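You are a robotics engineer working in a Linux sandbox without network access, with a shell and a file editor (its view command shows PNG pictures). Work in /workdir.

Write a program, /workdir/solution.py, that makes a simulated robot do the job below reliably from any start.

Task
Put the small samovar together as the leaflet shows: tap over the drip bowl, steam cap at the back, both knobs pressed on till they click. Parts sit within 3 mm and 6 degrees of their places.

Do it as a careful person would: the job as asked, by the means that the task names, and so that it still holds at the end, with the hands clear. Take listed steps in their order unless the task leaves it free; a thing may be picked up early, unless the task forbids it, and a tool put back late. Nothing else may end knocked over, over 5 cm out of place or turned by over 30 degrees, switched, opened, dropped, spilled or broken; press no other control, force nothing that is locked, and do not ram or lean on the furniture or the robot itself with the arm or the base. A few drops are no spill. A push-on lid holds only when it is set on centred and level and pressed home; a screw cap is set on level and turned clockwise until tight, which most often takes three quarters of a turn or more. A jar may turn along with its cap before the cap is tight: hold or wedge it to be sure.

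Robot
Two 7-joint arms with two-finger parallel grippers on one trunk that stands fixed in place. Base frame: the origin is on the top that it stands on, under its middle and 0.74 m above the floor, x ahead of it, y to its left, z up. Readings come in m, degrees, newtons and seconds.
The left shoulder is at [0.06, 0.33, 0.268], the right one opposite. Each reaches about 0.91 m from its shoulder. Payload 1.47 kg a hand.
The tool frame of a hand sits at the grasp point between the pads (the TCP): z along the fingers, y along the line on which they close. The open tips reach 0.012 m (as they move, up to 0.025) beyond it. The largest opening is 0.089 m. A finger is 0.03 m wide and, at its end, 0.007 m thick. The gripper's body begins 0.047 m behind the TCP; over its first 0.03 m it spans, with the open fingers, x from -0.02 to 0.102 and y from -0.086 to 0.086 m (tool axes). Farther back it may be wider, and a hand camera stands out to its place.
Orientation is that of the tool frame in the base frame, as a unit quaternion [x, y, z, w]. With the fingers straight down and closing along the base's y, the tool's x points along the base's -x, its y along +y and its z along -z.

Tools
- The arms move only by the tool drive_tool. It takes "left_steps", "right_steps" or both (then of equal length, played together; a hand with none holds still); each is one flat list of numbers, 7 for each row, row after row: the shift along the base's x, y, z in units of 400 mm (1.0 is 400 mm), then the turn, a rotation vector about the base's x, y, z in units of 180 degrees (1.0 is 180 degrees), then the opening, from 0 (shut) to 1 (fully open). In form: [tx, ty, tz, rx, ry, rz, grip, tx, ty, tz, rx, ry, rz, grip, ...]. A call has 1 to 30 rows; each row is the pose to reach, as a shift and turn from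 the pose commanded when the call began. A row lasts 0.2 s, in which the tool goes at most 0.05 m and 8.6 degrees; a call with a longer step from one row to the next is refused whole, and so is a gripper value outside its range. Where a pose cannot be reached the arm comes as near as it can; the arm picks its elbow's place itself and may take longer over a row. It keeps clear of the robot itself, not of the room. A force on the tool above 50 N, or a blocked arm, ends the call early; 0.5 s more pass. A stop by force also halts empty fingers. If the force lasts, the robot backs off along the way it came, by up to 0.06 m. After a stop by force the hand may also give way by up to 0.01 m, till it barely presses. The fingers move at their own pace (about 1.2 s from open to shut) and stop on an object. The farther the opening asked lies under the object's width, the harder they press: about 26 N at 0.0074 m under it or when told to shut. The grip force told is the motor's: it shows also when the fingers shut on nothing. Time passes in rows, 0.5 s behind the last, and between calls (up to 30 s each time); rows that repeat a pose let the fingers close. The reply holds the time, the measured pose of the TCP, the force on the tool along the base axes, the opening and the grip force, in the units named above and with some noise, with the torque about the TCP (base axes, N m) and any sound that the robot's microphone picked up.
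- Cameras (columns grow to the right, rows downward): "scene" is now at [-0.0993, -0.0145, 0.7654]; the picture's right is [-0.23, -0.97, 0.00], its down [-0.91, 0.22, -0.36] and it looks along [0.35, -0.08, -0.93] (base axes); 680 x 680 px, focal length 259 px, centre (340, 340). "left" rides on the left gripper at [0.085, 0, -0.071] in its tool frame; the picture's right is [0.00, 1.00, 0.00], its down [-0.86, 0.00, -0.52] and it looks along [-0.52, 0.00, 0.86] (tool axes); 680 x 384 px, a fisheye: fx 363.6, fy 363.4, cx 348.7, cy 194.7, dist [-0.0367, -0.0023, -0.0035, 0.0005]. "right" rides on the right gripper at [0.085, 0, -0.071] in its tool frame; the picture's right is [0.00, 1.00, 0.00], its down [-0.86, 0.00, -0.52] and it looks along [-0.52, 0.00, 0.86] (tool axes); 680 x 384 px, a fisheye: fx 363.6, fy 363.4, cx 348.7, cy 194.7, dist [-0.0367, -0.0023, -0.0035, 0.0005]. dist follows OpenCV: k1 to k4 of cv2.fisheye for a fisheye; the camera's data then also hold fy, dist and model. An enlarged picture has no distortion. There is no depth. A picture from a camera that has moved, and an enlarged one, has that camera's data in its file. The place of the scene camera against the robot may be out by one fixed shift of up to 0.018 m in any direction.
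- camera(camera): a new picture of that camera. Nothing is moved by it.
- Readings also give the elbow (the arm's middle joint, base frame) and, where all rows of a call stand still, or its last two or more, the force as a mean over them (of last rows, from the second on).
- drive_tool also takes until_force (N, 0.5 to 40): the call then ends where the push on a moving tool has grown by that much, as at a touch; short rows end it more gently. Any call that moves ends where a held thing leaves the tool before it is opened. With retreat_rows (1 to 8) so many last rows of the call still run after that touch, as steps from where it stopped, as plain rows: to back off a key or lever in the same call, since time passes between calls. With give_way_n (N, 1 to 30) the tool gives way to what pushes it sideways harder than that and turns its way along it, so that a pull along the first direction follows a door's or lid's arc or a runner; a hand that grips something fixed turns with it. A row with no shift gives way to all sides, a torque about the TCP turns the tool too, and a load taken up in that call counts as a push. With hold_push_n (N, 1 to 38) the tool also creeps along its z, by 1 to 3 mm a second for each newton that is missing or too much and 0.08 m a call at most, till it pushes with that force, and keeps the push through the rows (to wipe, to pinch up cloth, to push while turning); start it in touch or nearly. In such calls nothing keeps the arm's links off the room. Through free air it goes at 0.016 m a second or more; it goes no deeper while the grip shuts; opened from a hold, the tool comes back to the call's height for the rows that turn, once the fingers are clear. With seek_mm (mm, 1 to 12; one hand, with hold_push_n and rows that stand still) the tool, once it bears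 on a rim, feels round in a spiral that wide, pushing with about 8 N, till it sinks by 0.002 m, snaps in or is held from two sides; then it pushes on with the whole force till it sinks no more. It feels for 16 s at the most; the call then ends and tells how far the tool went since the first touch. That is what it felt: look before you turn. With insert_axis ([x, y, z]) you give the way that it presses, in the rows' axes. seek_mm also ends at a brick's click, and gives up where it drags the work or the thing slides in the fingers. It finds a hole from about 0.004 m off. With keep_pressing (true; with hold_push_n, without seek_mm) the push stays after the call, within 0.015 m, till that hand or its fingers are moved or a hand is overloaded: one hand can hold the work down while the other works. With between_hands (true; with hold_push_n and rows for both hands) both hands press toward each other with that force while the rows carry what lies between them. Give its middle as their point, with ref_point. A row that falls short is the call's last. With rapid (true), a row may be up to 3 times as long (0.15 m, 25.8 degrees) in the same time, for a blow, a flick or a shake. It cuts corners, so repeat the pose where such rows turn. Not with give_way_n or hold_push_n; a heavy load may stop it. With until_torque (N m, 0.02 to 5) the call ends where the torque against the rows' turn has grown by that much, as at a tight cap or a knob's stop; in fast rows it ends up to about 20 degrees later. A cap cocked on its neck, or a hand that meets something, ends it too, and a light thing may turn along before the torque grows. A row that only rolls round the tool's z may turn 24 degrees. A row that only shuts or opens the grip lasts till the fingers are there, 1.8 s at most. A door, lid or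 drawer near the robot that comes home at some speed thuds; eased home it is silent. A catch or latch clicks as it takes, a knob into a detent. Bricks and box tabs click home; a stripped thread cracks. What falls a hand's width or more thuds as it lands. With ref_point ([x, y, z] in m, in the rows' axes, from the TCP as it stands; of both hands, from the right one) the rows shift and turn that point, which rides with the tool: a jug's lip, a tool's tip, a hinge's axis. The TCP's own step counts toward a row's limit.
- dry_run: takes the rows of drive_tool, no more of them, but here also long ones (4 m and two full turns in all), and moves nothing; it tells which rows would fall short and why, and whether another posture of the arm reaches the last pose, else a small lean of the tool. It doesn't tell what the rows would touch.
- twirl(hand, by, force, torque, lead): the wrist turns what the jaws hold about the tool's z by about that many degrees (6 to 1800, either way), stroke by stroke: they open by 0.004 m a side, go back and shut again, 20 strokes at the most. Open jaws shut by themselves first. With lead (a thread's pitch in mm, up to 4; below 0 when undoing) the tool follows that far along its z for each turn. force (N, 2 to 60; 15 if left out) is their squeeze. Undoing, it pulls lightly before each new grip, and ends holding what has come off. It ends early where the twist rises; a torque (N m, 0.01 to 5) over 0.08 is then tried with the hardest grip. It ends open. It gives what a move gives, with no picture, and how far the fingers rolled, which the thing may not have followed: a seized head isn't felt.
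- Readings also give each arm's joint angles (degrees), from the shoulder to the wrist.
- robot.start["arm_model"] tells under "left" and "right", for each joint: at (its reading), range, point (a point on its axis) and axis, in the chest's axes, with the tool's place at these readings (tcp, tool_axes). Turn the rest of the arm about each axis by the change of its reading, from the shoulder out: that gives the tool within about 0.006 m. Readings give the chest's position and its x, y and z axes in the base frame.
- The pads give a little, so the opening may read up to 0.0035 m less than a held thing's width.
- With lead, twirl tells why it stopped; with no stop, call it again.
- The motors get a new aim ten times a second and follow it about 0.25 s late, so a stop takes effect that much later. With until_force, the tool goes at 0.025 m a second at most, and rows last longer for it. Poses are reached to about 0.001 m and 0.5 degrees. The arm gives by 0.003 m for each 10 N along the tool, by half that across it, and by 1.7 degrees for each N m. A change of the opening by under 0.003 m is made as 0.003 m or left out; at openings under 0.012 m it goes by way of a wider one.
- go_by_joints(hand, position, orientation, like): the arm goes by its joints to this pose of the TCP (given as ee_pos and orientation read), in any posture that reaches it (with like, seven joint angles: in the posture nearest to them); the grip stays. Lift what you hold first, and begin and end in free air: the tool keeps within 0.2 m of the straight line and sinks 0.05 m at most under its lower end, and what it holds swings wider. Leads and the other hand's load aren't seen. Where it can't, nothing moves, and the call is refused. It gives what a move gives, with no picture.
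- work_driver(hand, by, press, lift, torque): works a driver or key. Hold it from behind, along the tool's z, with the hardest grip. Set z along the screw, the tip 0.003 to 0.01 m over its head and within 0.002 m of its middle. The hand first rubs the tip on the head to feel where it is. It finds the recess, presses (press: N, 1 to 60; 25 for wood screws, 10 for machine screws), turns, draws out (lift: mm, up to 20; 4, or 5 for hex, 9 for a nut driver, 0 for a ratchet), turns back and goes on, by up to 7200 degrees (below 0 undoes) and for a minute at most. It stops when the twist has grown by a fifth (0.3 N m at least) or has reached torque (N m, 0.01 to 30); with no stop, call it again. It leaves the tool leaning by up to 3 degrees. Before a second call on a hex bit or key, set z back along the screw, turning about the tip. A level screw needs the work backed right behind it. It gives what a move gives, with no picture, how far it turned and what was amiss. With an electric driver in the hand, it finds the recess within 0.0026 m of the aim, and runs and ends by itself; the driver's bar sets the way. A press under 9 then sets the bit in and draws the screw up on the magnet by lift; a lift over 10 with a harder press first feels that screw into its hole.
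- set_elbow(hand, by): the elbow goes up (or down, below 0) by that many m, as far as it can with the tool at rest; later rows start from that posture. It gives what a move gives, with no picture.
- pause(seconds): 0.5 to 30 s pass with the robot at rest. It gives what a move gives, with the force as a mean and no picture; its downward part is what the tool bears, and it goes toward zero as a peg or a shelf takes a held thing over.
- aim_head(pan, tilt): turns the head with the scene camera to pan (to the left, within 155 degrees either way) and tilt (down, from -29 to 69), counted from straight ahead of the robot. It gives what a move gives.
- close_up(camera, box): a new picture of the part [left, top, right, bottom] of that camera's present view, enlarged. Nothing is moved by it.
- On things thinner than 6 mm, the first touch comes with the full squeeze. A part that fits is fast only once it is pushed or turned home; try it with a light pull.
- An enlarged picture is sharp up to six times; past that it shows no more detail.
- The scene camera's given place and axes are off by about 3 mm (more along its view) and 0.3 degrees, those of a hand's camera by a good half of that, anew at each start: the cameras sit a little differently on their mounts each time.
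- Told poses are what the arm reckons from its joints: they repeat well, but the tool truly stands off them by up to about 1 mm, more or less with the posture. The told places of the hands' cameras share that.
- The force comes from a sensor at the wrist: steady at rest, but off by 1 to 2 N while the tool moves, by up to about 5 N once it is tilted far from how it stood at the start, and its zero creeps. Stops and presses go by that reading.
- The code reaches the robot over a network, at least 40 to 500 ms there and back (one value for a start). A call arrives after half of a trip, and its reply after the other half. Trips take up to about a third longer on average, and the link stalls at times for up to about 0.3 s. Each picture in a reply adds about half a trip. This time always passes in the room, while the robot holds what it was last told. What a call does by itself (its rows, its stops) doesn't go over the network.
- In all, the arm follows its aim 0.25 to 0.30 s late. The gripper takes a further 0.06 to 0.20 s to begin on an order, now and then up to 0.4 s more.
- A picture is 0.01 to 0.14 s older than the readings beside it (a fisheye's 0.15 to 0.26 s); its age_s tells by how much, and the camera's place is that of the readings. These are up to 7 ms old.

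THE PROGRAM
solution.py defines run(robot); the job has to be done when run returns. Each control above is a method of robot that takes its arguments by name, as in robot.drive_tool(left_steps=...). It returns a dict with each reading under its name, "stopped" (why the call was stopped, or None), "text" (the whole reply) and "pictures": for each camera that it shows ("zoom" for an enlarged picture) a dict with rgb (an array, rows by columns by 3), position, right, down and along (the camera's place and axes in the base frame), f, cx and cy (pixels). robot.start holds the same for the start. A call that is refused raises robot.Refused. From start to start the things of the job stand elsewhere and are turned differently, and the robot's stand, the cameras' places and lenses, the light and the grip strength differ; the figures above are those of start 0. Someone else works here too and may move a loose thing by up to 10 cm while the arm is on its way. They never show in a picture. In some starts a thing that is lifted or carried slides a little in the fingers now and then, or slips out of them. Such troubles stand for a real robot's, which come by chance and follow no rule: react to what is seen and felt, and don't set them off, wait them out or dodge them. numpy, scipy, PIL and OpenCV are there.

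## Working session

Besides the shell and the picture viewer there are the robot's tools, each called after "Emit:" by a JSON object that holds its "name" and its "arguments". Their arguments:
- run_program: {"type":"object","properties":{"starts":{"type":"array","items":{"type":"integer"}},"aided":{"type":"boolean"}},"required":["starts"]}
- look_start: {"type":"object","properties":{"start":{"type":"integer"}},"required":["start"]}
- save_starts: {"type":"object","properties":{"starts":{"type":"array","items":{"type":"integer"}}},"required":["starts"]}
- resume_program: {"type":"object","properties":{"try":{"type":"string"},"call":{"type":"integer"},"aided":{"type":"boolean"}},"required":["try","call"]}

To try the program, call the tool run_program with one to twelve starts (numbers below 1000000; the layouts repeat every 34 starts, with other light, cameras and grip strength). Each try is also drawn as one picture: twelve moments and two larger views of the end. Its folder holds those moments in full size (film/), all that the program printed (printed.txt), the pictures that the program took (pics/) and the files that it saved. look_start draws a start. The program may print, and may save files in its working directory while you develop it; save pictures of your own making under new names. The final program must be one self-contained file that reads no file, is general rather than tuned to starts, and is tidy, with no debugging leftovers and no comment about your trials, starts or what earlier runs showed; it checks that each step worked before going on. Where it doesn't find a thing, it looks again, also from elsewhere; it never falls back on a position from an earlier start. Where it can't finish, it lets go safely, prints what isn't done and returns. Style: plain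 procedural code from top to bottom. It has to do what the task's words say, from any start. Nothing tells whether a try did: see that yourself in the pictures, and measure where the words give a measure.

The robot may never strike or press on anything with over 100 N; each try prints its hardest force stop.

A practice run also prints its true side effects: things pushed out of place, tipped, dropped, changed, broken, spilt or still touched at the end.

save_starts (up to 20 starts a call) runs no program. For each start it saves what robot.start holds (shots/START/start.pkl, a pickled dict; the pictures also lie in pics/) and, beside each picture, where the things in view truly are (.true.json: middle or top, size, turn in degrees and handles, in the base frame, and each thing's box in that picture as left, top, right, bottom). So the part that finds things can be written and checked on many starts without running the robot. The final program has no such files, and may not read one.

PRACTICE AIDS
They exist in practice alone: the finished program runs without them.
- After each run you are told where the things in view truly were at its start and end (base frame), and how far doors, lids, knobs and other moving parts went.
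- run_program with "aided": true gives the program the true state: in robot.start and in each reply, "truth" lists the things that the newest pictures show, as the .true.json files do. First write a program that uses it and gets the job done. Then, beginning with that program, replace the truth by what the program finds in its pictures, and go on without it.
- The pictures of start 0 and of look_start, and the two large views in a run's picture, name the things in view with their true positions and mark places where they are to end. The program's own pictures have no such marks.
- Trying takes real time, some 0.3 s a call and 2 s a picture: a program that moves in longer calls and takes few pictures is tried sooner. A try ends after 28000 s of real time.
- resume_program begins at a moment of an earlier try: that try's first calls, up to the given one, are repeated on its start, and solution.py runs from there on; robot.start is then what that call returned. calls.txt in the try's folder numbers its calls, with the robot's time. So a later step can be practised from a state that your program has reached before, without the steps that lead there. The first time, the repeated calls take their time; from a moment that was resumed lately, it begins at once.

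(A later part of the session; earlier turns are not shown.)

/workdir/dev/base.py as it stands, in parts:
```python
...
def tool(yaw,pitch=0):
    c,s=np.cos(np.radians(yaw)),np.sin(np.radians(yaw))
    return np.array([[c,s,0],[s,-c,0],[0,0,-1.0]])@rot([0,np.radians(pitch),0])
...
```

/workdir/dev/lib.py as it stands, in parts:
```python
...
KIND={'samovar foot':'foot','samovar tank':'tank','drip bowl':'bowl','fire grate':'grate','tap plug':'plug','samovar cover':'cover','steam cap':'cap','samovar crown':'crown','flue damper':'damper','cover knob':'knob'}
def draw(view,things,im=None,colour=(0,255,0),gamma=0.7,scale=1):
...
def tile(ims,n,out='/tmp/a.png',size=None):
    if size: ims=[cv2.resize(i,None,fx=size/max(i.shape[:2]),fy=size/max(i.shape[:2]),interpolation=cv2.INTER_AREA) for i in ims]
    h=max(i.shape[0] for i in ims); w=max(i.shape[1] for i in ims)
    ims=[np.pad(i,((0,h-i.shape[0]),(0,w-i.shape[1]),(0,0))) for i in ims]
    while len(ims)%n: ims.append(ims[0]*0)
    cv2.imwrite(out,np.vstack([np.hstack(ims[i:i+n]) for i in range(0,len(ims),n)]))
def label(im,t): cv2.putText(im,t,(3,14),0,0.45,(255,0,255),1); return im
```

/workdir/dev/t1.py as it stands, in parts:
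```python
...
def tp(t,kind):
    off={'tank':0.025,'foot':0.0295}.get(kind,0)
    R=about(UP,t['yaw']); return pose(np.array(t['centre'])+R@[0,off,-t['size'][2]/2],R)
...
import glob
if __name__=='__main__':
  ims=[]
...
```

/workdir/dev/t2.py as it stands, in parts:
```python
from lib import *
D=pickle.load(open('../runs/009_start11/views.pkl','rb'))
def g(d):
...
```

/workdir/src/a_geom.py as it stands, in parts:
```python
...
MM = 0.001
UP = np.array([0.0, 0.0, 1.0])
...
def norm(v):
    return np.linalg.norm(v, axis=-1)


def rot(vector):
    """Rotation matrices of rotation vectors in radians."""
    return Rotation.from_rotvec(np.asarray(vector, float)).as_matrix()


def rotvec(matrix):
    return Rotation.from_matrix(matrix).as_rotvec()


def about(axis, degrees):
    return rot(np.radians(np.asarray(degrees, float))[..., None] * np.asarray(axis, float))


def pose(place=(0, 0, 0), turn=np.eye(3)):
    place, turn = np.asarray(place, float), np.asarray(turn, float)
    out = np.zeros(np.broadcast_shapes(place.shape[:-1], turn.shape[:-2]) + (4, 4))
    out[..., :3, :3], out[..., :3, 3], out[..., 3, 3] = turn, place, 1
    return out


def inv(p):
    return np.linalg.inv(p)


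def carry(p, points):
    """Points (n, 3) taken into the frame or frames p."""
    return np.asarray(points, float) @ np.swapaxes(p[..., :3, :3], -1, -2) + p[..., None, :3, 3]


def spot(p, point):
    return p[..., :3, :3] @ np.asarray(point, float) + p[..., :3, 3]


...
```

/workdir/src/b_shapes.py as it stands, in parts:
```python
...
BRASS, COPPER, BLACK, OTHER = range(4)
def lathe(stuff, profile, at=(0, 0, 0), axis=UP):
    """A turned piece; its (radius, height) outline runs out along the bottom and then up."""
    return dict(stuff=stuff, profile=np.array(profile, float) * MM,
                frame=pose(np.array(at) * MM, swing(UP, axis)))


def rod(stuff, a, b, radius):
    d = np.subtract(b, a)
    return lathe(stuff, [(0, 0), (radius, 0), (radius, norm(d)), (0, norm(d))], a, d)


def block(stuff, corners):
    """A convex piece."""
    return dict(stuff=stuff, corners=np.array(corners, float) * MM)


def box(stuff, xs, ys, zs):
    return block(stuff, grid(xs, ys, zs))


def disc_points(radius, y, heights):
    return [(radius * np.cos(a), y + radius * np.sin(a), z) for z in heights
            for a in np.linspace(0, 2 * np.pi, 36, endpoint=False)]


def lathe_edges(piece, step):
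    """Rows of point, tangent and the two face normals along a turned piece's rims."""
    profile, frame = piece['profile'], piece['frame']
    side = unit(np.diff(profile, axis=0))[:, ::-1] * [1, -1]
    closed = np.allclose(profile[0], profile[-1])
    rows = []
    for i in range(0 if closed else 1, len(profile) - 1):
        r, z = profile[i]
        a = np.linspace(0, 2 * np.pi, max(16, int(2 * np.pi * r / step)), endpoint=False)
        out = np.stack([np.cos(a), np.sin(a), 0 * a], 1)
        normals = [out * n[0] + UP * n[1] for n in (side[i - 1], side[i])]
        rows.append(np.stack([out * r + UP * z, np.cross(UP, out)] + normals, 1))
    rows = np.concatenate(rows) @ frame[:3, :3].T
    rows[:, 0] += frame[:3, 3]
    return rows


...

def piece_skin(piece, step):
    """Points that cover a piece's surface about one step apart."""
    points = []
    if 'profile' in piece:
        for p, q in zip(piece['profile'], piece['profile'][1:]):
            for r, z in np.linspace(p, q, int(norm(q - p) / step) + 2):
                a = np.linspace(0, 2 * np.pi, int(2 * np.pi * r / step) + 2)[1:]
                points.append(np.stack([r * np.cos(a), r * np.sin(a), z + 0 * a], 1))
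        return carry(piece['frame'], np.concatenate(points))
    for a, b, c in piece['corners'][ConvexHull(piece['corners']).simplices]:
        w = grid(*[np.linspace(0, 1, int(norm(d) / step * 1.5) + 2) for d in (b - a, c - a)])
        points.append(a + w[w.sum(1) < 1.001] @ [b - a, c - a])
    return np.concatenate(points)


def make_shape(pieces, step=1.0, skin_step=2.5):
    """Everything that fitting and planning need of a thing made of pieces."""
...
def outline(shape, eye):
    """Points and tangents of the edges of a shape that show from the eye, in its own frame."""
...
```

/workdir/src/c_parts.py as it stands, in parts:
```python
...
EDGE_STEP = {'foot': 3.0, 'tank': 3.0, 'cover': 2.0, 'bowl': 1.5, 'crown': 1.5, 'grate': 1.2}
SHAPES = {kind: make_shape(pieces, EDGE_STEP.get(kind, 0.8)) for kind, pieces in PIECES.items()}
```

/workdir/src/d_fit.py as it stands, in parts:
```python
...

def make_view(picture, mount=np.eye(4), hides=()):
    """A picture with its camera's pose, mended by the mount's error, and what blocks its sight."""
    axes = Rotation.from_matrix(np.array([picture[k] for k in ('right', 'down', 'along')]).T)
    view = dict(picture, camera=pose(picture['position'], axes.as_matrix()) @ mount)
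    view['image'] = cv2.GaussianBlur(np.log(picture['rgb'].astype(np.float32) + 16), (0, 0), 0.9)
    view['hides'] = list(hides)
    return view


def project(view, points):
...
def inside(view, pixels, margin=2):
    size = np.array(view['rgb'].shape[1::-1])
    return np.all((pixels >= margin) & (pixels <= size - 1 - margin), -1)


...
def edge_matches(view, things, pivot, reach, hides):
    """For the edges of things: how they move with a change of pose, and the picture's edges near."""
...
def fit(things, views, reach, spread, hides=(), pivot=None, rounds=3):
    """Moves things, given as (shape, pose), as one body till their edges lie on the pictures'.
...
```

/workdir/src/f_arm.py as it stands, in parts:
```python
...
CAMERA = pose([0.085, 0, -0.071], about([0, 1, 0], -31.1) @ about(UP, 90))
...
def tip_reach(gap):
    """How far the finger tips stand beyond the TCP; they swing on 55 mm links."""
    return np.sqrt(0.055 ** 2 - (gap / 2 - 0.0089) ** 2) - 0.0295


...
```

View /tmp/a.png

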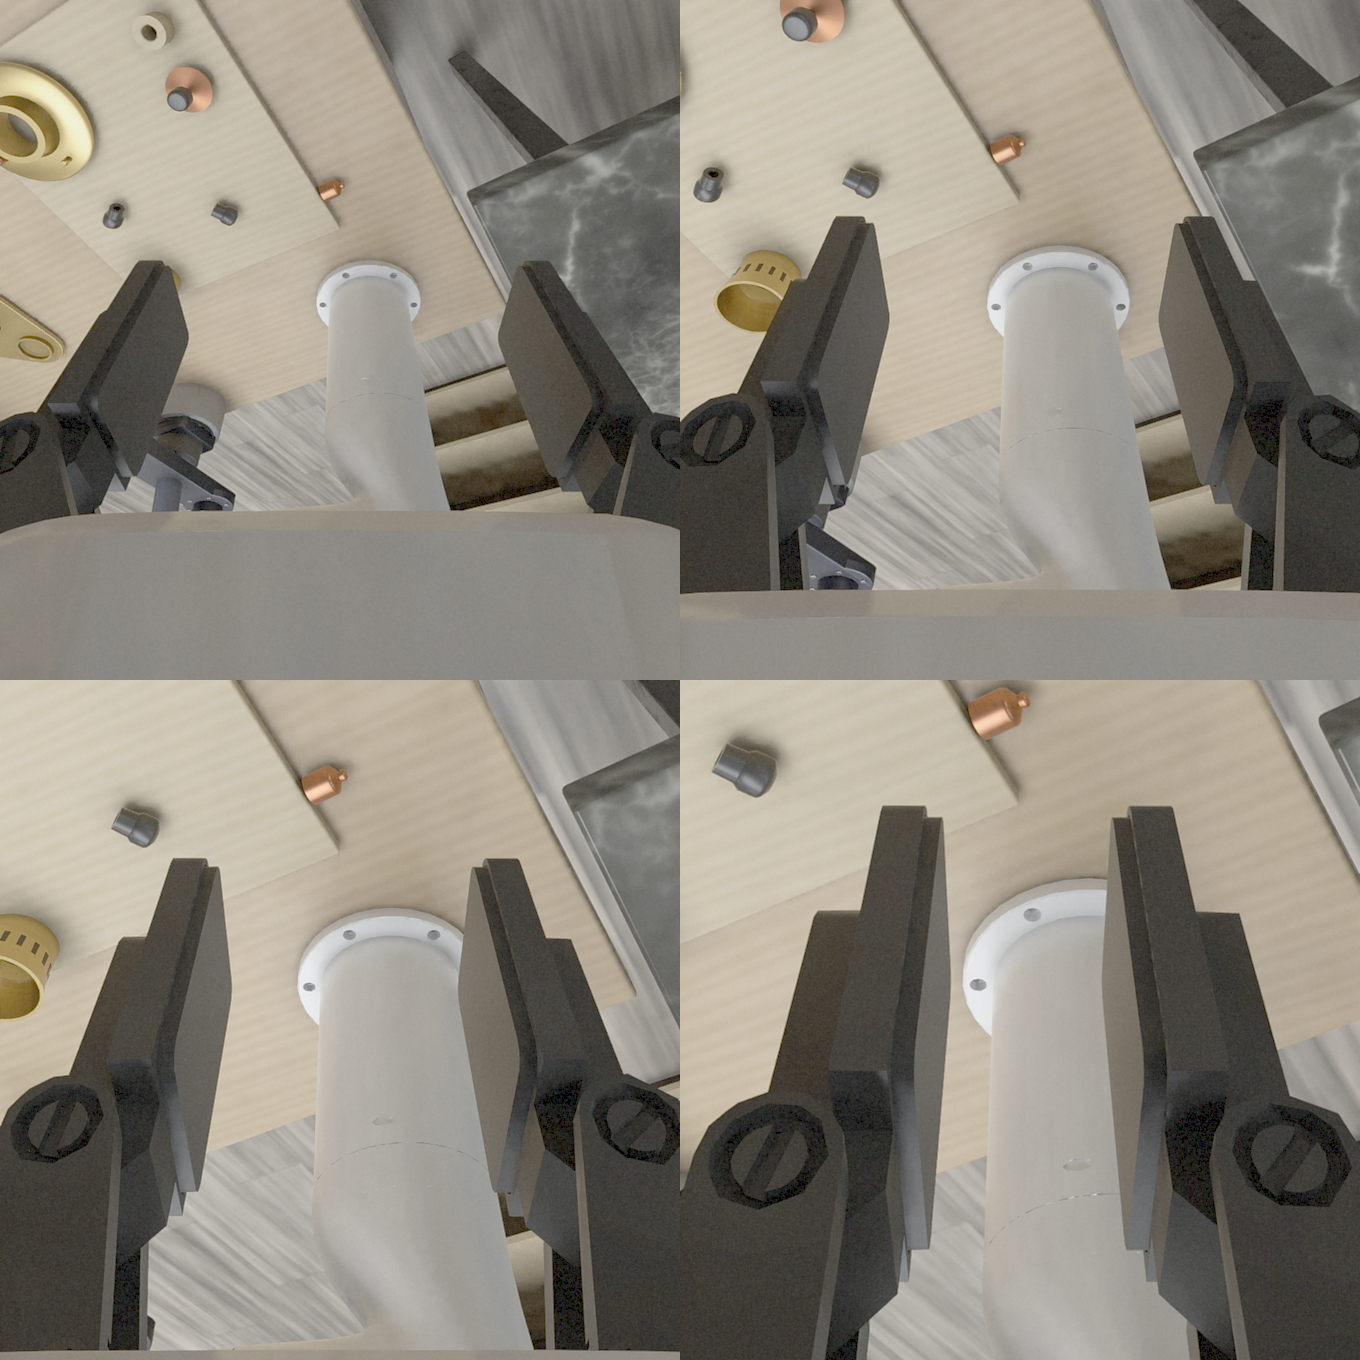

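```bash
cd /workdir && python3 - <<'E'
import re
s=open('src/d_fit.py').read()
s=s.replace('''def make_view(picture, mount=np.eye(4), hides=()):
    """A picture with its camera's pose, mended by the mount's error, and what blocks its sight."""''','''def make_view(picture, mend=np.eye(4), hides=()):
    """A picture with its camera's pose, moved by mend, and the things that block its sight."""''')
s=s.replace("camera=pose(picture['position'], axes.as_matrix()) @ mount)","camera=mend @ pose(picture['position'], axes.as_matrix()))")
open('src/d_fit.py','w').write(s)
E
cat > dev/parts_tpl.py <<'E'
TAP, BOWL_AT, STUD, VENT = P('tank.tap',81), P('foot.bowl',95), P('cover.stud',44), P('cover.vent',44)
PIECES = {
    'foot': [
        block(BRASS, disc_points(P('foot.R',71.5), 0, (P('foot.z0',2), P('foot.z1',6))) + disc_points(P('foot.r',35), -BOWL_AT, (P('foot.z0'), P('foot.z1')))),
        lathe(BRASS, [(P('foot.a',50), P('foot.z1')), (P('foot.a'), P('foot.az',10)), (P('foot.n',31), P('foot.nz',22)), (P('foot.n'), P('foot.lz',56)), (P('foot.l',33.5), P('foot.lz')), (P('foot.l'), 60), (P('foot.c',27.8), 60),
                      (P('foot.i',27), P('foot.cz',59)), (P('foot.i'), P('foot.fz',28)), (0, P('foot.fz'))]),
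        lathe(BRASS, [(P('foot.ro',22), P('foot.z1')), (P('foot.ro'), P('foot.rz',10)), (P('foot.ri',19), P('foot.rz')), (P('foot.ri'), P('foot.z1'))], (0, -BOWL_AT, 0))],
    'grate': [
        lathe(BLACK, [(0, 0), (P('grate.R',25), 0), (P('grate.R'), P('grate.z',4)), (P('grate.s',3.8), P('grate.z')), (P('grate.s'), P('grate.sz',20)), (P('grate.k',7.5), P('grate.kz',22)), (P('grate.k'), P('grate.tz',33)),
                      (P('grate.t',6.5), P('grate.h',34)), (0, P('grate.h'))])],
    'bowl': [
        lathe(COPPER, [(0, 0), (P('bowl.a',17), 0), (P('bowl.b',17.3), P('bowl.bz',6)), (P('bowl.c',25.2), P('bowl.cz',16.5)), (P('bowl.R',27.2), P('bowl.h',30)), (P('bowl.r',25.8), P('bowl.h')),
                       (P('bowl.d',23.8), P('bowl.dz',17)), (P('bowl.f',15), P('bowl.fz',5)), (0, P('bowl.fz'))])],
    'tank': [
        lathe(BRASS, [(17, 0), (24.5, 0), (26, 1.5), (26, 11), (36, 11), (P('tank.a',53), P('tank.az',31)), (P('tank.b',59.5), P('tank.bz',65)),
                      (P('tank.c',57.5), P('tank.cz',89)), (P('tank.d',55.5), P('tank.dz',112)), (P('tank.R',57), P('tank.Rz',113)), (P('tank.R'), P('tank.h',116)), (P('tank.r',52), P('tank.h'))]),
        lathe(OTHER, [(P('tank.r'), P('tank.h')), (P('tank.r'), 60), (P('tank.f',46), P('tank.fz',35)), (P('tank.o',20), P('tank.fz'))]),
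        lathe(COPPER, [(P('tank.o'), P('tank.fz')), (P('tank.o'), P('tank.H',160)), (P('tank.i',17.5), P('tank.H')), (17, 0)]),
        lathe(BRASS, [(0, P('tank.t0',22)), (P('tank.t1',4.5), P('tank.t0')), (P('tank.t2',8.5), P('tank.t2z',29)), (P('tank.t3',10.5), P('tank.t3z',40)), (P('tank.t4',10), P('tank.th',53)), (P('tank.t5',5.8), P('tank.th')), (P('tank.t5'), 33),
                      (0, 33)], (0, -TAP, 0)),
        rod(BRASS, (0, -54, P('tank.pz',38)), (0, -71, P('tank.pz')), P('tank.pr',4.5)),
        rod(BRASS, (0, -91, P('tank.s0z',37)), (0, -P('tank.s1',99), P('tank.s1z',34)), P('tank.sr',3.5)),
        rod(BRASS, (0, -P('tank.s1'), P('tank.s1z')), (0, -P('tank.s2',99), P('tank.s2z',15)), P('tank.sr'))]
    + [rod(OTHER, (s * P('tank.hx',78.5), -P('tank.hy',14), P('tank.hz',101)), (s * P('tank.hx'), P('tank.hy'), P('tank.hz')), P('tank.hr',5.8)) for s in (-1, 1)]
    + [rod(BRASS, (s * a, y, p), (s * b, y, q), P('tank.wr',2.4)) for s in (-1, 1) for y in (-P('tank.wy',16), P('tank.wy'))
       for a, p, b, q in ((57, P('tank.w0z',85), P('tank.w1',75), P('tank.w1z',87)), (P('tank.w1'), P('tank.w1z'), P('tank.w2',78.5), P('tank.w2z',101)))],
    'plug': [
        lathe(BRASS, [(0, 0), (P('plug.a',4), 0), (P('plug.s',5), P('plug.sz',1)), (P('plug.s'), P('plug.cz',20)), (P('plug.c',8), P('plug.cz')), (P('plug.c'), P('plug.dz',23)), (P('plug.e',4), P('plug.ez',26)), (0, P('plug.ez'))]),
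        block(BRASS, [(s * x, y, z) for s in (-1, 1) for y in (-P('plug.t',2.5), P('plug.t'))
                      for x, z in ((P('plug.b0',3.5), P('plug.b0z',25)), (P('plug.b1',13.5), P('plug.b1z',36)), (P('plug.b2',11), P('plug.b2z',48)), (0, P('plug.h',54)))])],
    'cover': [
        lathe(BRASS, [(P('cover.i',21.5), 0), (49, 0), (51, 1.5), (51, 6), (P('cover.R',57), P('cover.z0',6)), (P('cover.R'), P('cover.z1',9)), (P('cover.a',54), P('cover.az',11)), (P('cover.b',30), P('cover.bz',12)),
                      (P('cover.c',27), P('cover.cz',15)), (P('cover.o',27), P('cover.h',29)), (P('cover.i'), P('cover.h')), (P('cover.i'), 0)]),
        lathe(COPPER, [(P('cover.v',4.8), 11), (P('cover.v'), P('cover.vz',21)), (P('cover.w',3.8), P('cover.vh',22)), (0, P('cover.vh'))], (0, VENT, 0))]
    + [lathe(BRASS, [(P('cover.s',3), 11), (P('cover.s'), P('cover.sz',21)), (P('cover.t',2), P('cover.sh',22)), (0, P('cover.sh'))], (s * STUD, 0, 0)) for s in (-1, 1)],
    'cap': [
        lathe(COPPER, [(0, 12), (P('cap.i',5.5), 12), (P('cap.i'), P('cap.iz',1)), (P('cap.c',6.3), 0), (P('cap.R',9), 0), (P('cap.R'), P('cap.z',16.4)), (P('cap.n',3), P('cap.nz',20.2)),
                       (P('cap.k',3.6), P('cap.kz',22.8)), (P('cap.t',2.5), P('cap.h',24)), (0, P('cap.h'))])],
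    'knob': [
        lathe(BLACK, [(0, 11), (P('knob.i',3.2), 11), (P('knob.i'), P('knob.iz',0.8)), (P('knob.c',4), 0), (P('knob.a',7), 0), (P('knob.b',7.8), P('knob.bz',10.2)), (P('knob.d',9.3), P('knob.dz',12)),
                      (P('knob.e',9.5), P('knob.ez',21)), (P('knob.f',6), P('knob.fz',24.6)), (0, P('knob.h',25.2))])],
    'crown': [
        lathe(BRASS, [(P('crown.a',22), 0), (P('crown.b',26), 0), (P('crown.c',25), P('crown.cz',14)), (P('crown.d',25.6), P('crown.dz',29)), (P('crown.R',29.5), P('crown.h',40)), (P('crown.r',27), P('crown.h')), (P('crown.e',23), P('crown.ez',29)),
                      (P('crown.f',23), P('crown.fz',14)), (P('crown.i',21), P('crown.fz')), (P('crown.i'), 1), (P('crown.a'), 0)])],
    'damper': [
        lathe(COPPER, [(0, 0), (P('damper.a',15), 0), (P('damper.b',16), 1), (P('damper.b'), P('damper.z0',8)), (P('damper.R',20), P('damper.z0')), (P('damper.R'), P('damper.z1',10)), (P('damper.s',4), P('damper.sz',15.5)), (P('damper.s'), P('damper.kz',24.5))]),
        lathe(BLACK, [(P('damper.s'), P('damper.kz')), (P('damper.c',7), P('damper.kz')), (P('damper.k',9), P('damper.cz',27)), (P('damper.k'), P('damper.tz',38.5)), (P('damper.t',7), P('damper.h',40)), (0, P('damper.h'))])],
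    'finger': [
        block(OTHER, plate(P('finger.px',15), P('finger.pr',2), P('finger.pz',0.5), 38, (P('finger.y0',0), P('finger.y1',2)))),
        block(OTHER, plate(P('finger.mx',16), P('finger.mr',2), P('finger.mz',0), 40, (P('finger.y1'), P('finger.y2',7)))),
        box(OTHER, (-P('finger.bx',7.5), P('finger.bx')), (P('finger.y2'), P('finger.y3',13.5)), (-40, -P('finger.bz',10)))],
}
E
python3 - <<'E'
s=open('/workdir/src/b_shapes.py').read()
s=s.replace('''def lathe_edges(piece, step):''','''def plate(half, round_off, top, length, ys):
    """Corners of a finger's plate, which ends top short of the tip."""
    return [(s * x, y, -z) for s in (-1, 1) for y in ys
            for x, z in ((half, length), (half, top + round_off), (half - round_off, top))]


def lathe_edges(piece, step):''')
open('/workdir/src/b_shapes.py','w').write(s)
E
cat > dev/ba.py <<'E'
from lib import *
from t1 import tp
import re,scipy.linalg
TPL=open('parts_tpl.py').read(); CODE=compile(TPL,'tpl','exec')
VAL={}; INIT={}
def P(n,v=None):
    if n not in INIT and v is not None: INIT[n]=v; VAL.setdefault(n,v)
    return VAL[n]
def pieces():
    g=dict(globals()); exec(CODE,g); return g['PIECES']
STEP=dict(EDGE_STEP,finger=1.0,foot=2.0,tank=1.5,cover=1.2)
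def light(pcs,kind):
    sk=globals()['piece_skin']
    import lib
    old=lib.piece_skin
    lib.piece_skin=lambda p,s: np.array([[0,0,0],[.1,0,0],[0,.1,0],[0,0,.16],[-.11,-.1,0]])
    s=lib.make_shape(pcs,STEP.get(kind,0.6)); lib.piece_skin=old; return s
def raw_outline(shape,eye):
    import lib
    old=lib.cast; lib.cast=lambda s,a,b:(np.full(len(a),np.inf),)
    o=lib.outline(shape,eye)[0]; lib.cast=old; return o
def finger_poses(tool,gap):
    return [tool@pose([0,s*gap/2,tip_reach(gap)],about(UP,90-90*s)) for s in(1,-1)]
def tw(x,pivot): return pose(pivot+x[:3],rot(x[3:]))@pose(-pivot)
def load():
    V=[]; O={}
    for run in RUNS:
        for d in pickle.load(open(f'../runs/{run}/views.pkl','rb')):
            kind=d['tag'].replace('fingers','finger'); v=make_view(d['pic']); v['told']=v['camera']
            v['image']=v['image'].astype(np.float16)
            v.update(kind=kind,tool=d['tool'],gap=d['width'],mk=(run,d['hand']),off=np.zeros(6))
            if kind!='finger':
                t=min([t for t in d['truth'] if KIND.get(t['name'])==kind],key=lambda t:norm(t['centre']-d['target']))
                v['ok']=(run,kind,tuple(t['centre'])); O.setdefault(v['ok'],dict(t=t,kind=kind))
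            V.append(v)
    return V,O
def cam(v,M):
    c=v['tool']@tw(M[v['mk']],CAMERA[:3,3])@inv(v['tool'])@v['told']
    return tw(v['off'],c[:3,3])@c
def ready(v,M,S):
    w=dict(v,camera=cam(v,M),image=v['image'].astype(np.float32))
    w['hides']=[] if v['kind']=='finger' else [(S['finger'],p) for p in finger_poses(v['tool'],v['gap'])]
    return w
def things(v,O,S): return [(S['finger'],p) for p in finger_poses(v['tool'],v['gap'])] if v['kind']=='finger' else [(S[v['kind']],O[v['ok']]['pose'])]
RUNS=['009_start11','009_start5']
def first_poses(V,O,M,S):
    for k,o in O.items():
        t,kind=o['t'],o['kind']; vs=[ready(v,M,S) for v in V if v.get('ok')==k]; s=SHAPES[kind]
        if t['tilt']==0: cands=[tp(t,kind)]
        else: cands=[pose(t['centre'],about(UP,a)@about([0,1,0],t['tilt'])@about(UP,b))@pose(-s['middle']) for a in range(0,360,20) for b in (range(0,180,30) if kind=='plug' else [0])]
        res=[]
        for p in cands:
            m,q=fit([(s,p)],vs[:4] if len(cands)>1 else vs,0.004,[0.002]*3+([.3,.3,1] if t['tilt']==0 else [8,8,8]),rounds=3); res.append((q,m@p))
        q,o['pose']=max(res,key=lambda r:r[0]); o['prior']=tp(t,kind) if t['tilt']==0 else o['pose']
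        print(k,t['tilt'],round(q,2))
def step(V,O,M,width,free=True,show=False):
    PC=pieces(); S={k:light(p,k) for k,p in PC.items()}
    names=list(INIT); D={}
    for n in names if free else []:
        VAL[n]+=1e-3; k=n.split('.')[0]; D[n]=light(pieces()[k],k); VAL[n]-=1e-3
    idx={}; N=len(names)
    for k in list(M)+list(O)+list(range(len(V))): idx[k]=np.arange(N,N+6); N+=6
    A=np.zeros((N,N)); b=np.zeros(N)
    def prior(ix,sig,val): A[ix,ix]+=1/np.square(sig); b[ix]-=val/np.square(sig)
    for i,n in enumerate(names): prior(i,SIG.get(n,1.0 if n[:4] not in('tank','foot') else 1.5)*MM,(VAL[n]-INIT[n])*MM)
    for k in M: prior(idx[k],np.r_[[1.5*MM]*3,[np.radians(.17)]*3],M[k])
    for k,o in O.items():
        p,q=o['pose'],o['prior']; up=o['t']['tilt']==0
        prior(idx[k],np.r_[.5*MM,.5*MM,.1*MM,np.radians([.1,.1,1])] if up else np.r_[[3*MM]*3,[.2]*3],np.r_[p[:3,3]-q[:3,3],rotvec(p[:3,:3]@q[:3,:3].T)])
    rms={}
    for i,v in enumerate(V):
        prior(idx[i],np.r_[[.35*MM]*3,[np.radians(.04)]*3]*(0.1 if v['kind']=='finger' else 1),v['off'])
        w=ready(v,M,S); T=things(v,O,S); eye=w['camera'][:3,3]; kind=v['kind']
        m=edge_matches(w,T,np.zeros(3),max(width*3,0.8*MM),[])
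        if m is None: continue
        sigma=max(width,m['blur']); wt=m['weight']*np.exp(-.5*(m['offset']/sigma)**2)
        aim=(wt*m['offset']).sum(1)/(wt.sum(1)+1e-12); trust=0.15*wt.sum(1)/(wt.sum(1)+.25)/sigma**2
        way,pt=m['move'][:,:3],m['point']; cols=[]; ix=[]
        rms.setdefault(kind,[]).append((np.sqrt((trust*aim**2).sum()/trust.sum())*1e3,(wt.sum(1)/(wt.sum(1)+.25)).mean()))
        Jc=-np.c_[way,np.cross(pt-eye,way)]; R=v['tool'][:3,:3]
        cols+=[Jc,np.c_[Jc[:,:3]@R,Jc[:,3:]@R]]; ix+=[idx[i],idx[v['mk']]]
        if kind!='finger': cols.append(np.c_[way,np.cross(pt-T[0][1][:3,3],way)]); ix.append(idx[v['ok']])
        for j,n in enumerate(names):
            if free and n.split('.')[0]==kind:
                Q=np.vstack([carry(p,raw_outline(D[n],spot(inv(p),eye))) for _,p in T])
                d,near=cKDTree(Q).query(pt); dv=np.where(d[:,None]<2e-5,Q[near]-pt,0)/1e-6
                cols.append((dv*way).sum(1)[:,None]); ix.append([j])
        J=np.hstack(cols); ix=np.concatenate(ix)
        A[np.ix_(ix,ix)]+=J.T*trust@J; b[ix]+=J.T@(trust*aim)
    x=scipy.linalg.solve(A,b,assume_a='pos')*1.3
    for j,n in enumerate(names): VAL[n]+=np.clip(x[j]/MM,-1.5,1.5)*free
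    for k in M: M[k]=M[k]+x[idx[k]]
    for k,o in O.items(): o['pose']=tw(x[idx[k]],o['pose'][:3,3])@o['pose']
    for i,v in enumerate(V): v['off']=v['off']+x[idx[i]]
    print(width,{k:tuple(np.mean(r,0).round(2).tolist()) for k,r in rms.items()},flush=True)
    return dict(zip(names,np.sqrt(np.diag(np.linalg.inv(A)))/MM))
SIG={'finger.y0':0.15,'tank.H':0.3,'cover.R':0.25,'cover.h':0.3,'tank.fz':5,'foot.fz':5,'bowl.fz':3}
def save(V,O,M): pickle.dump((VAL,O,M,[v['off'] for v in V]),open('ba.pkl','wb'))
def restore():
    V,O=load(); val,O,M,offs=pickle.load(open('ba.pkl','rb')); VAL.update(val); pieces()
    for v,o in zip(V,offs): v['off']=o
    return V,O,M
def report(V,M,sd):
    for k in M: print(k,(M[k][:3]*1e3).round(2),np.degrees(M[k][3:]).round(2))
    print('view off',np.std([v['off'][:3] for v in V if v['kind']!='finger'],0)*1e3)
    last=None
    for n in INIT:
        k,p=n.split('.')
        print(('\n'+k+': ' if k!=last else '')+f'{p}={VAL[n]:.2f}({sd[n]:.1f})',end=' '); last=k
if __name__=='__main__':
    V,O=load(); M={v['mk']:np.zeros(6) for v in V}; PC=pieces(); S={k:light(p,k) for k,p in PC.items()}
    first_poses(V,O,M,S)
    for w in(2,1.5,1): step(V,O,M,w*MM,False)
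    for w in(1.2,1,.8,.6,.5,.4,.3,.3,.2,.2): sd=step(V,O,M,w*MM)
    save(V,O,M); report(V,M,sd)
E
cd dev && time python3 ba.py
```

```text
('009_start11', 'foot', (0.268, 0.117, 0.03)) 0 0.57
('009_start11', 'tank', (0.445, 0.51, 0.089)) 0 0.51
('009_start11', 'bowl', (0.258, 0.482, 0.024)) 0 0.5
('009_start11', 'grate', (0.224, 0.326, 0.026)) 0 0.37
('009_start11', 'plug', (0.486, -0.33, 0.027)) 0 0.67
('009_start11', 'cover', (0.421, -0.172, 0.024)) 0 0.76
('009_start11', 'cap', (0.221, -0.376, 0.009)) 90 0.77
('009_start11', 'crown', (0.216, -0.136, 0.029)) 0 0.53
('009_start11', 'damper', (0.374, -0.322, 0.029)) 0 0.64
('009_start11', 'knob', (0.31, -0.167, 0.019)) 93 0.72
('009_start11', 'knob', (0.255, -0.268, 0.019)) 93 0.74
('009_start5', 'foot', (0.25, 0.029, 0.03)) 0 0.65
('009_start5', 'tank', (0.444, 0.427, 0.089)) 0 0.5
('009_start5', 'bowl', (0.176, 0.47, 0.024)) 0 0.64
('009_start5', 'grate', (0.259, 0.322, 0.026)) 0 0.45
('009_start5', 'plug', (0.466, -0.357, 0.027)) 0 0.38
('009_start5', 'cover', (0.383, -0.207, 0.024)) 0 0.54
('009_start5', 'cap', (0.418, -0.392, 0.021)) 0 0.42
('009_start5', 'crown', (0.23, -0.24, 0.029)) 0 0.37
('009_start5', 'damper', (0.184, -0.392, 0.029)) 0 0.5
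('009_start5', 'knob', (0.259, -0.176, 0.019)) 93 0.48
('009_start5', 'knob', (0.289, -0.234, 0.019)) 93 0.46
0.002 {'foot': (1.15, 0.8), 'tank': (1.24, 0.76), 'bowl': (0.78, 0.9), 'grate': (0.81, 0.86), 'finger': (0.67, 0.88), 'plug': (0.89, 0.86), 'cover': (0.71, 0.84), 'cap': (0.76, 0.91), 'crown': (0.76, 0.87), 'damper': (0.65, 0.88), 'knob': (0.81, 0.9)}
0.0015 {'foot': (0.78, 0.8), 'tank': (1.0, 0.72), 'bowl': (0.45, 0.89), 'grate': (0.52, 0.85), 'finger': (0.52, 0.86), 'plug': (0.65, 0.85), 'cover': (0.54, 0.82), 'cap': (0.51, 0.9), 'crown': (0.64, 0.84), 'damper': (0.45, 0.87), 'knob': (0.5, 0.89)}
0.001 {'foot': (0.52, 0.77), 'tank': (0.74, 0.62), 'bowl': (0.32, 0.86), 'grate': (0.35, 0.83), 'finger': (0.38, 0.81), 'plug': (0.47, 0.82), 'cover': (0.39, 0.78), 'cap': (0.36, 0.88), 'crown': (0.44, 0.8), 'damper': (0.29, 0.84), 'knob': (0.35, 0.86)}
0.0012 {'foot': (0.54, 0.8), 'tank': (0.81, 0.68), 'bowl': (0.36, 0.88), 'grate': (0.32, 0.85), 'finger': (0.43, 0.84), 'plug': (0.49, 0.84), 'cover': (0.4, 0.8), 'cap': (0.38, 0.89), 'crown': (0.48, 0.83), 'damper': (0.34, 0.85), 'knob': (0.38, 0.88)}
0.001 {'foot': (0.32, 0.79), 'tank': (0.64, 0.71), 'bowl': (0.21, 0.87), 'grate': (0.24, 0.84), 'finger': (0.31, 0.82), 'plug': (0.23, 0.85), 'cover': (0.38, 0.77), 'cap': (0.25, 0.88), 'crown': (0.25, 0.83), 'damper': (0.21, 0.85), 'knob': (0.25, 0.87)}
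0.0008 {'foot': (0.4, 0.76), 'tank': (0.46, 0.73), 'bowl': (0.17, 0.86), 'grate': (0.2, 0.83), 'finger': (0.25, 0.8), 'plug': (0.19, 0.84), 'cover': (0.28, 0.76), 'cap': (0.21, 0.87), 'crown': (0.16, 0.82), 'damper': (0.16, 0.84), 'knob': (0.2, 0.85)}
0.0006 {'foot': (0.24, 0.75), 'tank': (0.37, 0.69), 'bowl': (0.17, 0.83), 'grate': (0.16, 0.81), 'finger': (0.21, 0.77), 'plug': (0.17, 0.82), 'cover': (0.24, 0.73), 'cap': (0.18, 0.85), 'crown': (0.1, 0.81), 'damper': (0.14, 0.82), 'knob': (0.16, 0.83)}
0.0005 {'foot': (0.24, 0.73), 'tank': (0.32, 0.68), 'bowl': (0.13, 0.82), 'grate': (0.14, 0.8), 'finger': (0.19, 0.75), 'plug': (0.15, 0.8), 'cover': (0.23, 0.71), 'cap': (0.15, 0.84), 'crown': (0.08, 0.8), 'damper': (0.13, 0.8), 'knob': (0.14, 0.82)}
0.0004 {'foot': (0.23, 0.7), 'tank': (0.29, 0.64), 'bowl': (0.13, 0.79), 'grate': (0.13, 0.79), 'finger': (0.18, 0.72), 'plug': (0.13, 0.79), 'cover': (0.21, 0.68), 'cap': (0.13, 0.82), 'crown': (0.07, 0.79), 'damper': (0.12, 0.79), 'knob': (0.12, 0.79)}
0.0003 {'foot': (0.22, 0.69), 'tank': (0.27, 0.63), 'bowl': (0.13, 0.76), 'grate': (0.12, 0.77), 'finger': (0.15, 0.68), 'plug': (0.11, 0.77), 'cover': (0.18, 0.64), 'cap': (0.11, 0.79), 'crown': (0.08, 0.77), 'damper': (0.1, 0.77), 'knob': (0.1, 0.77)}
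0.0003 {'foot': (0.22, 0.69), 'tank': (0.26, 0.65), 'bowl': (0.12, 0.76), 'grate': (0.11, 0.77), 'finger': (0.14, 0.69), 'plug': (0.1, 0.77), 'cover': (0.17, 0.64), 'cap': (0.1, 0.79), 'crown': (0.07, 0.77), 'damper': (0.1, 0.77), 'knob': (0.09, 0.77)}
0.0002 {'foot': (0.21, 0.7), 'tank': (0.25, 0.66), 'bowl': (0.11, 0.71), 'grate': (0.11, 0.74), 'finger': (0.12, 0.64), 'plug': (0.1, 0.72), 'cover': (0.15, 0.61), 'cap': (0.09, 0.75), 'crown': (0.09, 0.73), 'damper': (0.09, 0.74), 'knob': (0.08, 0.73)}
0.0002 {'foot': (0.2, 0.7), 'tank': (0.25, 0.66), 'bowl': (0.11, 0.72), 'grate': (0.1, 0.74), 'finger': (0.11, 0.64), 'plug': (0.1, 0.72), 'cover': (0.14, 0.61), 'cap': (0.08, 0.75), 'crown': (0.09, 0.73), 'damper': (0.09, 0.74), 'knob': (0.08, 0.73)}
('009_start11', 'left') [ 0.61 -1.2   1.01] [0.18 0.13 0.03]
('009_start11', 'right') [-0.67 -0.62  0.69] [-0.08 -0.16 -0.08]
('009_start5', 'left') [ 2.13 -0.24 -2.61] [0.12 0.03 0.  ]
('009_start5', 'right') [ 3.1   0.77 -6.  ] [-0.15 -0.02  0.11]
view off [0.1448 0.1766 0.1597]

tank: tap=83.89(0.1) 
foot: bowl=95.94(0.1) 
cover: stud=42.91(0.0) vent=42.91(0.0) 
foot: R=70.72(0.0) z0=1.96(0.2) z1=6.72(0.1) r=32.75(0.0) a=49.60(0.0) az=11.86(0.1) n=30.76(0.1) nz=18.81(0.3) lz=59.79(0.2) l=33.01(0.0) c=26.82(0.0) i=26.77(0.1) cz=58.62(1.4) fz=32.40(0.3) ro=20.18(0.0) rz=8.77(0.2) ri=18.79(0.0) 
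grate: R=24.73(0.0) z=4.59(0.1) s=3.86(0.0) sz=20.00(1.0) k=7.36(0.0) kz=21.59(0.1) tz=31.79(0.4) t=7.13(0.0) h=32.80(0.1) 
bowl: a=17.48(0.1) b=16.97(0.7) bz=6.38(0.7) c=25.62(0.1) cz=15.84(0.2) R=26.74(0.0) h=30.68(0.1) r=26.74(0.0) d=23.96(0.3) dz=16.97(1.0) f=15.47(0.0) fz=3.92(0.2) 
tank: a=52.82(0.2) az=32.14(0.5) b=58.46(0.1) bz=60.81(0.6) c=57.92(0.1) cz=86.87(1.0) d=55.02(0.1) dz=112.03(0.7) R=55.05(0.0) Rz=112.99(1.5) h=111.80(0.2) r=50.71(0.5) f=49.12(0.1) fz=32.41(0.4) o=19.33(0.0) H=160.01(0.1) i=17.36(0.0) t0=22.81(1.2) t1=3.47(0.9) t2=8.40(0.3) t2z=30.14(0.9) t3=9.92(0.1) t3z=39.13(1.2) t4=10.07(0.1) th=54.03(0.2) t5=5.88(0.1) pz=38.39(0.4) pr=4.93(0.1) s0z=37.46(0.8) s1=100.69(0.2) s1z=34.95(0.4) sr=3.24(0.1) s2=101.88(0.2) s2z=16.21(0.5) hx=77.01(0.1) hy=14.00(0.1) hz=97.42(0.2) hr=4.41(0.0) wy=15.94(0.0) w0z=81.86(0.3) w1=72.68(0.2) w1z=85.48(0.3) w2=77.61(0.1) w2z=102.11(0.2) wr=2.15(0.0) 
plug: a=4.00(1.0) s=4.88(0.0) sz=0.60(0.3) cz=22.61(0.2) c=7.89(0.0) dz=22.63(0.2) e=4.00(1.0) ez=26.00(1.0) t=2.22(0.0) b0=4.29(0.6) b0z=24.42(0.8) b1=13.38(0.0) b1z=36.82(0.2) b2=9.99(0.1) b2z=47.03(0.2) h=53.27(0.2) 
cover: i=21.06(0.0) R=56.81(0.0) z0=6.05(0.1) z1=9.13(0.1) a=55.36(0.0) az=10.67(0.1) b=30.00(1.0) bz=12.00(1.0) c=25.98(0.1) cz=12.71(0.2) o=26.98(0.0) h=28.17(0.1) v=4.90(0.0) vz=19.93(0.1) w=3.75(0.1) vh=21.18(0.1) s=2.94(0.0) sz=19.11(0.1) t=1.93(0.0) sh=20.22(0.1) 
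cap: i=5.50(1.0) iz=1.00(1.0) c=6.24(0.1) R=8.83(0.0) z=15.65(0.1) n=2.79(0.1) nz=19.97(0.1) k=3.48(0.0) kz=22.60(0.3) t=3.31(0.0) h=23.43(0.1) 
knob: i=3.33(0.2) iz=1.04(0.6) c=3.98(0.0) a=6.93(0.0) b=7.38(0.0) bz=10.00(0.1) d=9.45(0.0) dz=13.27(0.1) e=9.08(0.0) ez=22.12(0.0) f=5.66(0.2) fz=24.33(0.1) h=25.15(0.1) 
crown: a=21.54(0.3) b=25.81(0.0) c=24.69(0.1) cz=13.75(0.8) d=26.16(0.2) dz=29.42(0.7) R=29.41(0.0) h=39.90(0.1) r=26.83(0.0) e=23.51(0.2) ez=28.91(0.9) f=20.83(0.0) fz=14.69(0.1) i=20.59(0.0) 
damper: a=14.89(0.2) b=15.77(0.1) z0=7.82(0.2) R=19.86(0.0) z1=9.83(0.2) s=3.94(0.1) sz=14.80(0.2) kz=24.11(0.5) c=6.20(0.6) k=8.81(0.0) cz=26.64(0.2) tz=37.58(0.2) t=7.12(0.0) h=39.61(0.2) 
finger: px=14.55(0.0) pr=1.91(0.1) pz=1.28(0.1) y0=0.04(0.0) y1=1.79(0.0) mx=16.00(0.0) mr=2.22(0.3) mz=0.66(0.3) y2=6.87(0.0) bx=8.16(0.1) y3=13.68(0.0) bz=12.10(0.1) 
real	2m19.141s
user	2m36.904s
sys	0m1.564s
```

```bash
cd /workdir/dev; cat > ba_show.py <<'E'
from ba import *
V,O,M=restore(); S={k:light(p,k) for k,p in pieces().items()}
ims=[]
for i in map(int,sys.argv[1:]):
    v=V[i]; w=ready(v,M,S); T=things(v,O,S)
    u=np.vstack([project(w,carry(p,s['edges'][:,0])) for s,p in T]); u=u[inside(w,u)]; lo,hi=u.min(0),u.max(0); c=(lo+hi)/2; h=(hi-lo).max()*0.53; sc=320/h
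    im=draw(w,T,scale=sc,gamma=0.6); im=np.pad(im,((640,640),(640,640),(0,0))); x,y=(c*sc+320).astype(int)
    ims.append(label(im[y:y+640,x:x+640].copy(),str(i)))
tile(ims,3)
E
python3 ba_show.py 1 5 86 8 93 11
```

```text
(no output)
```

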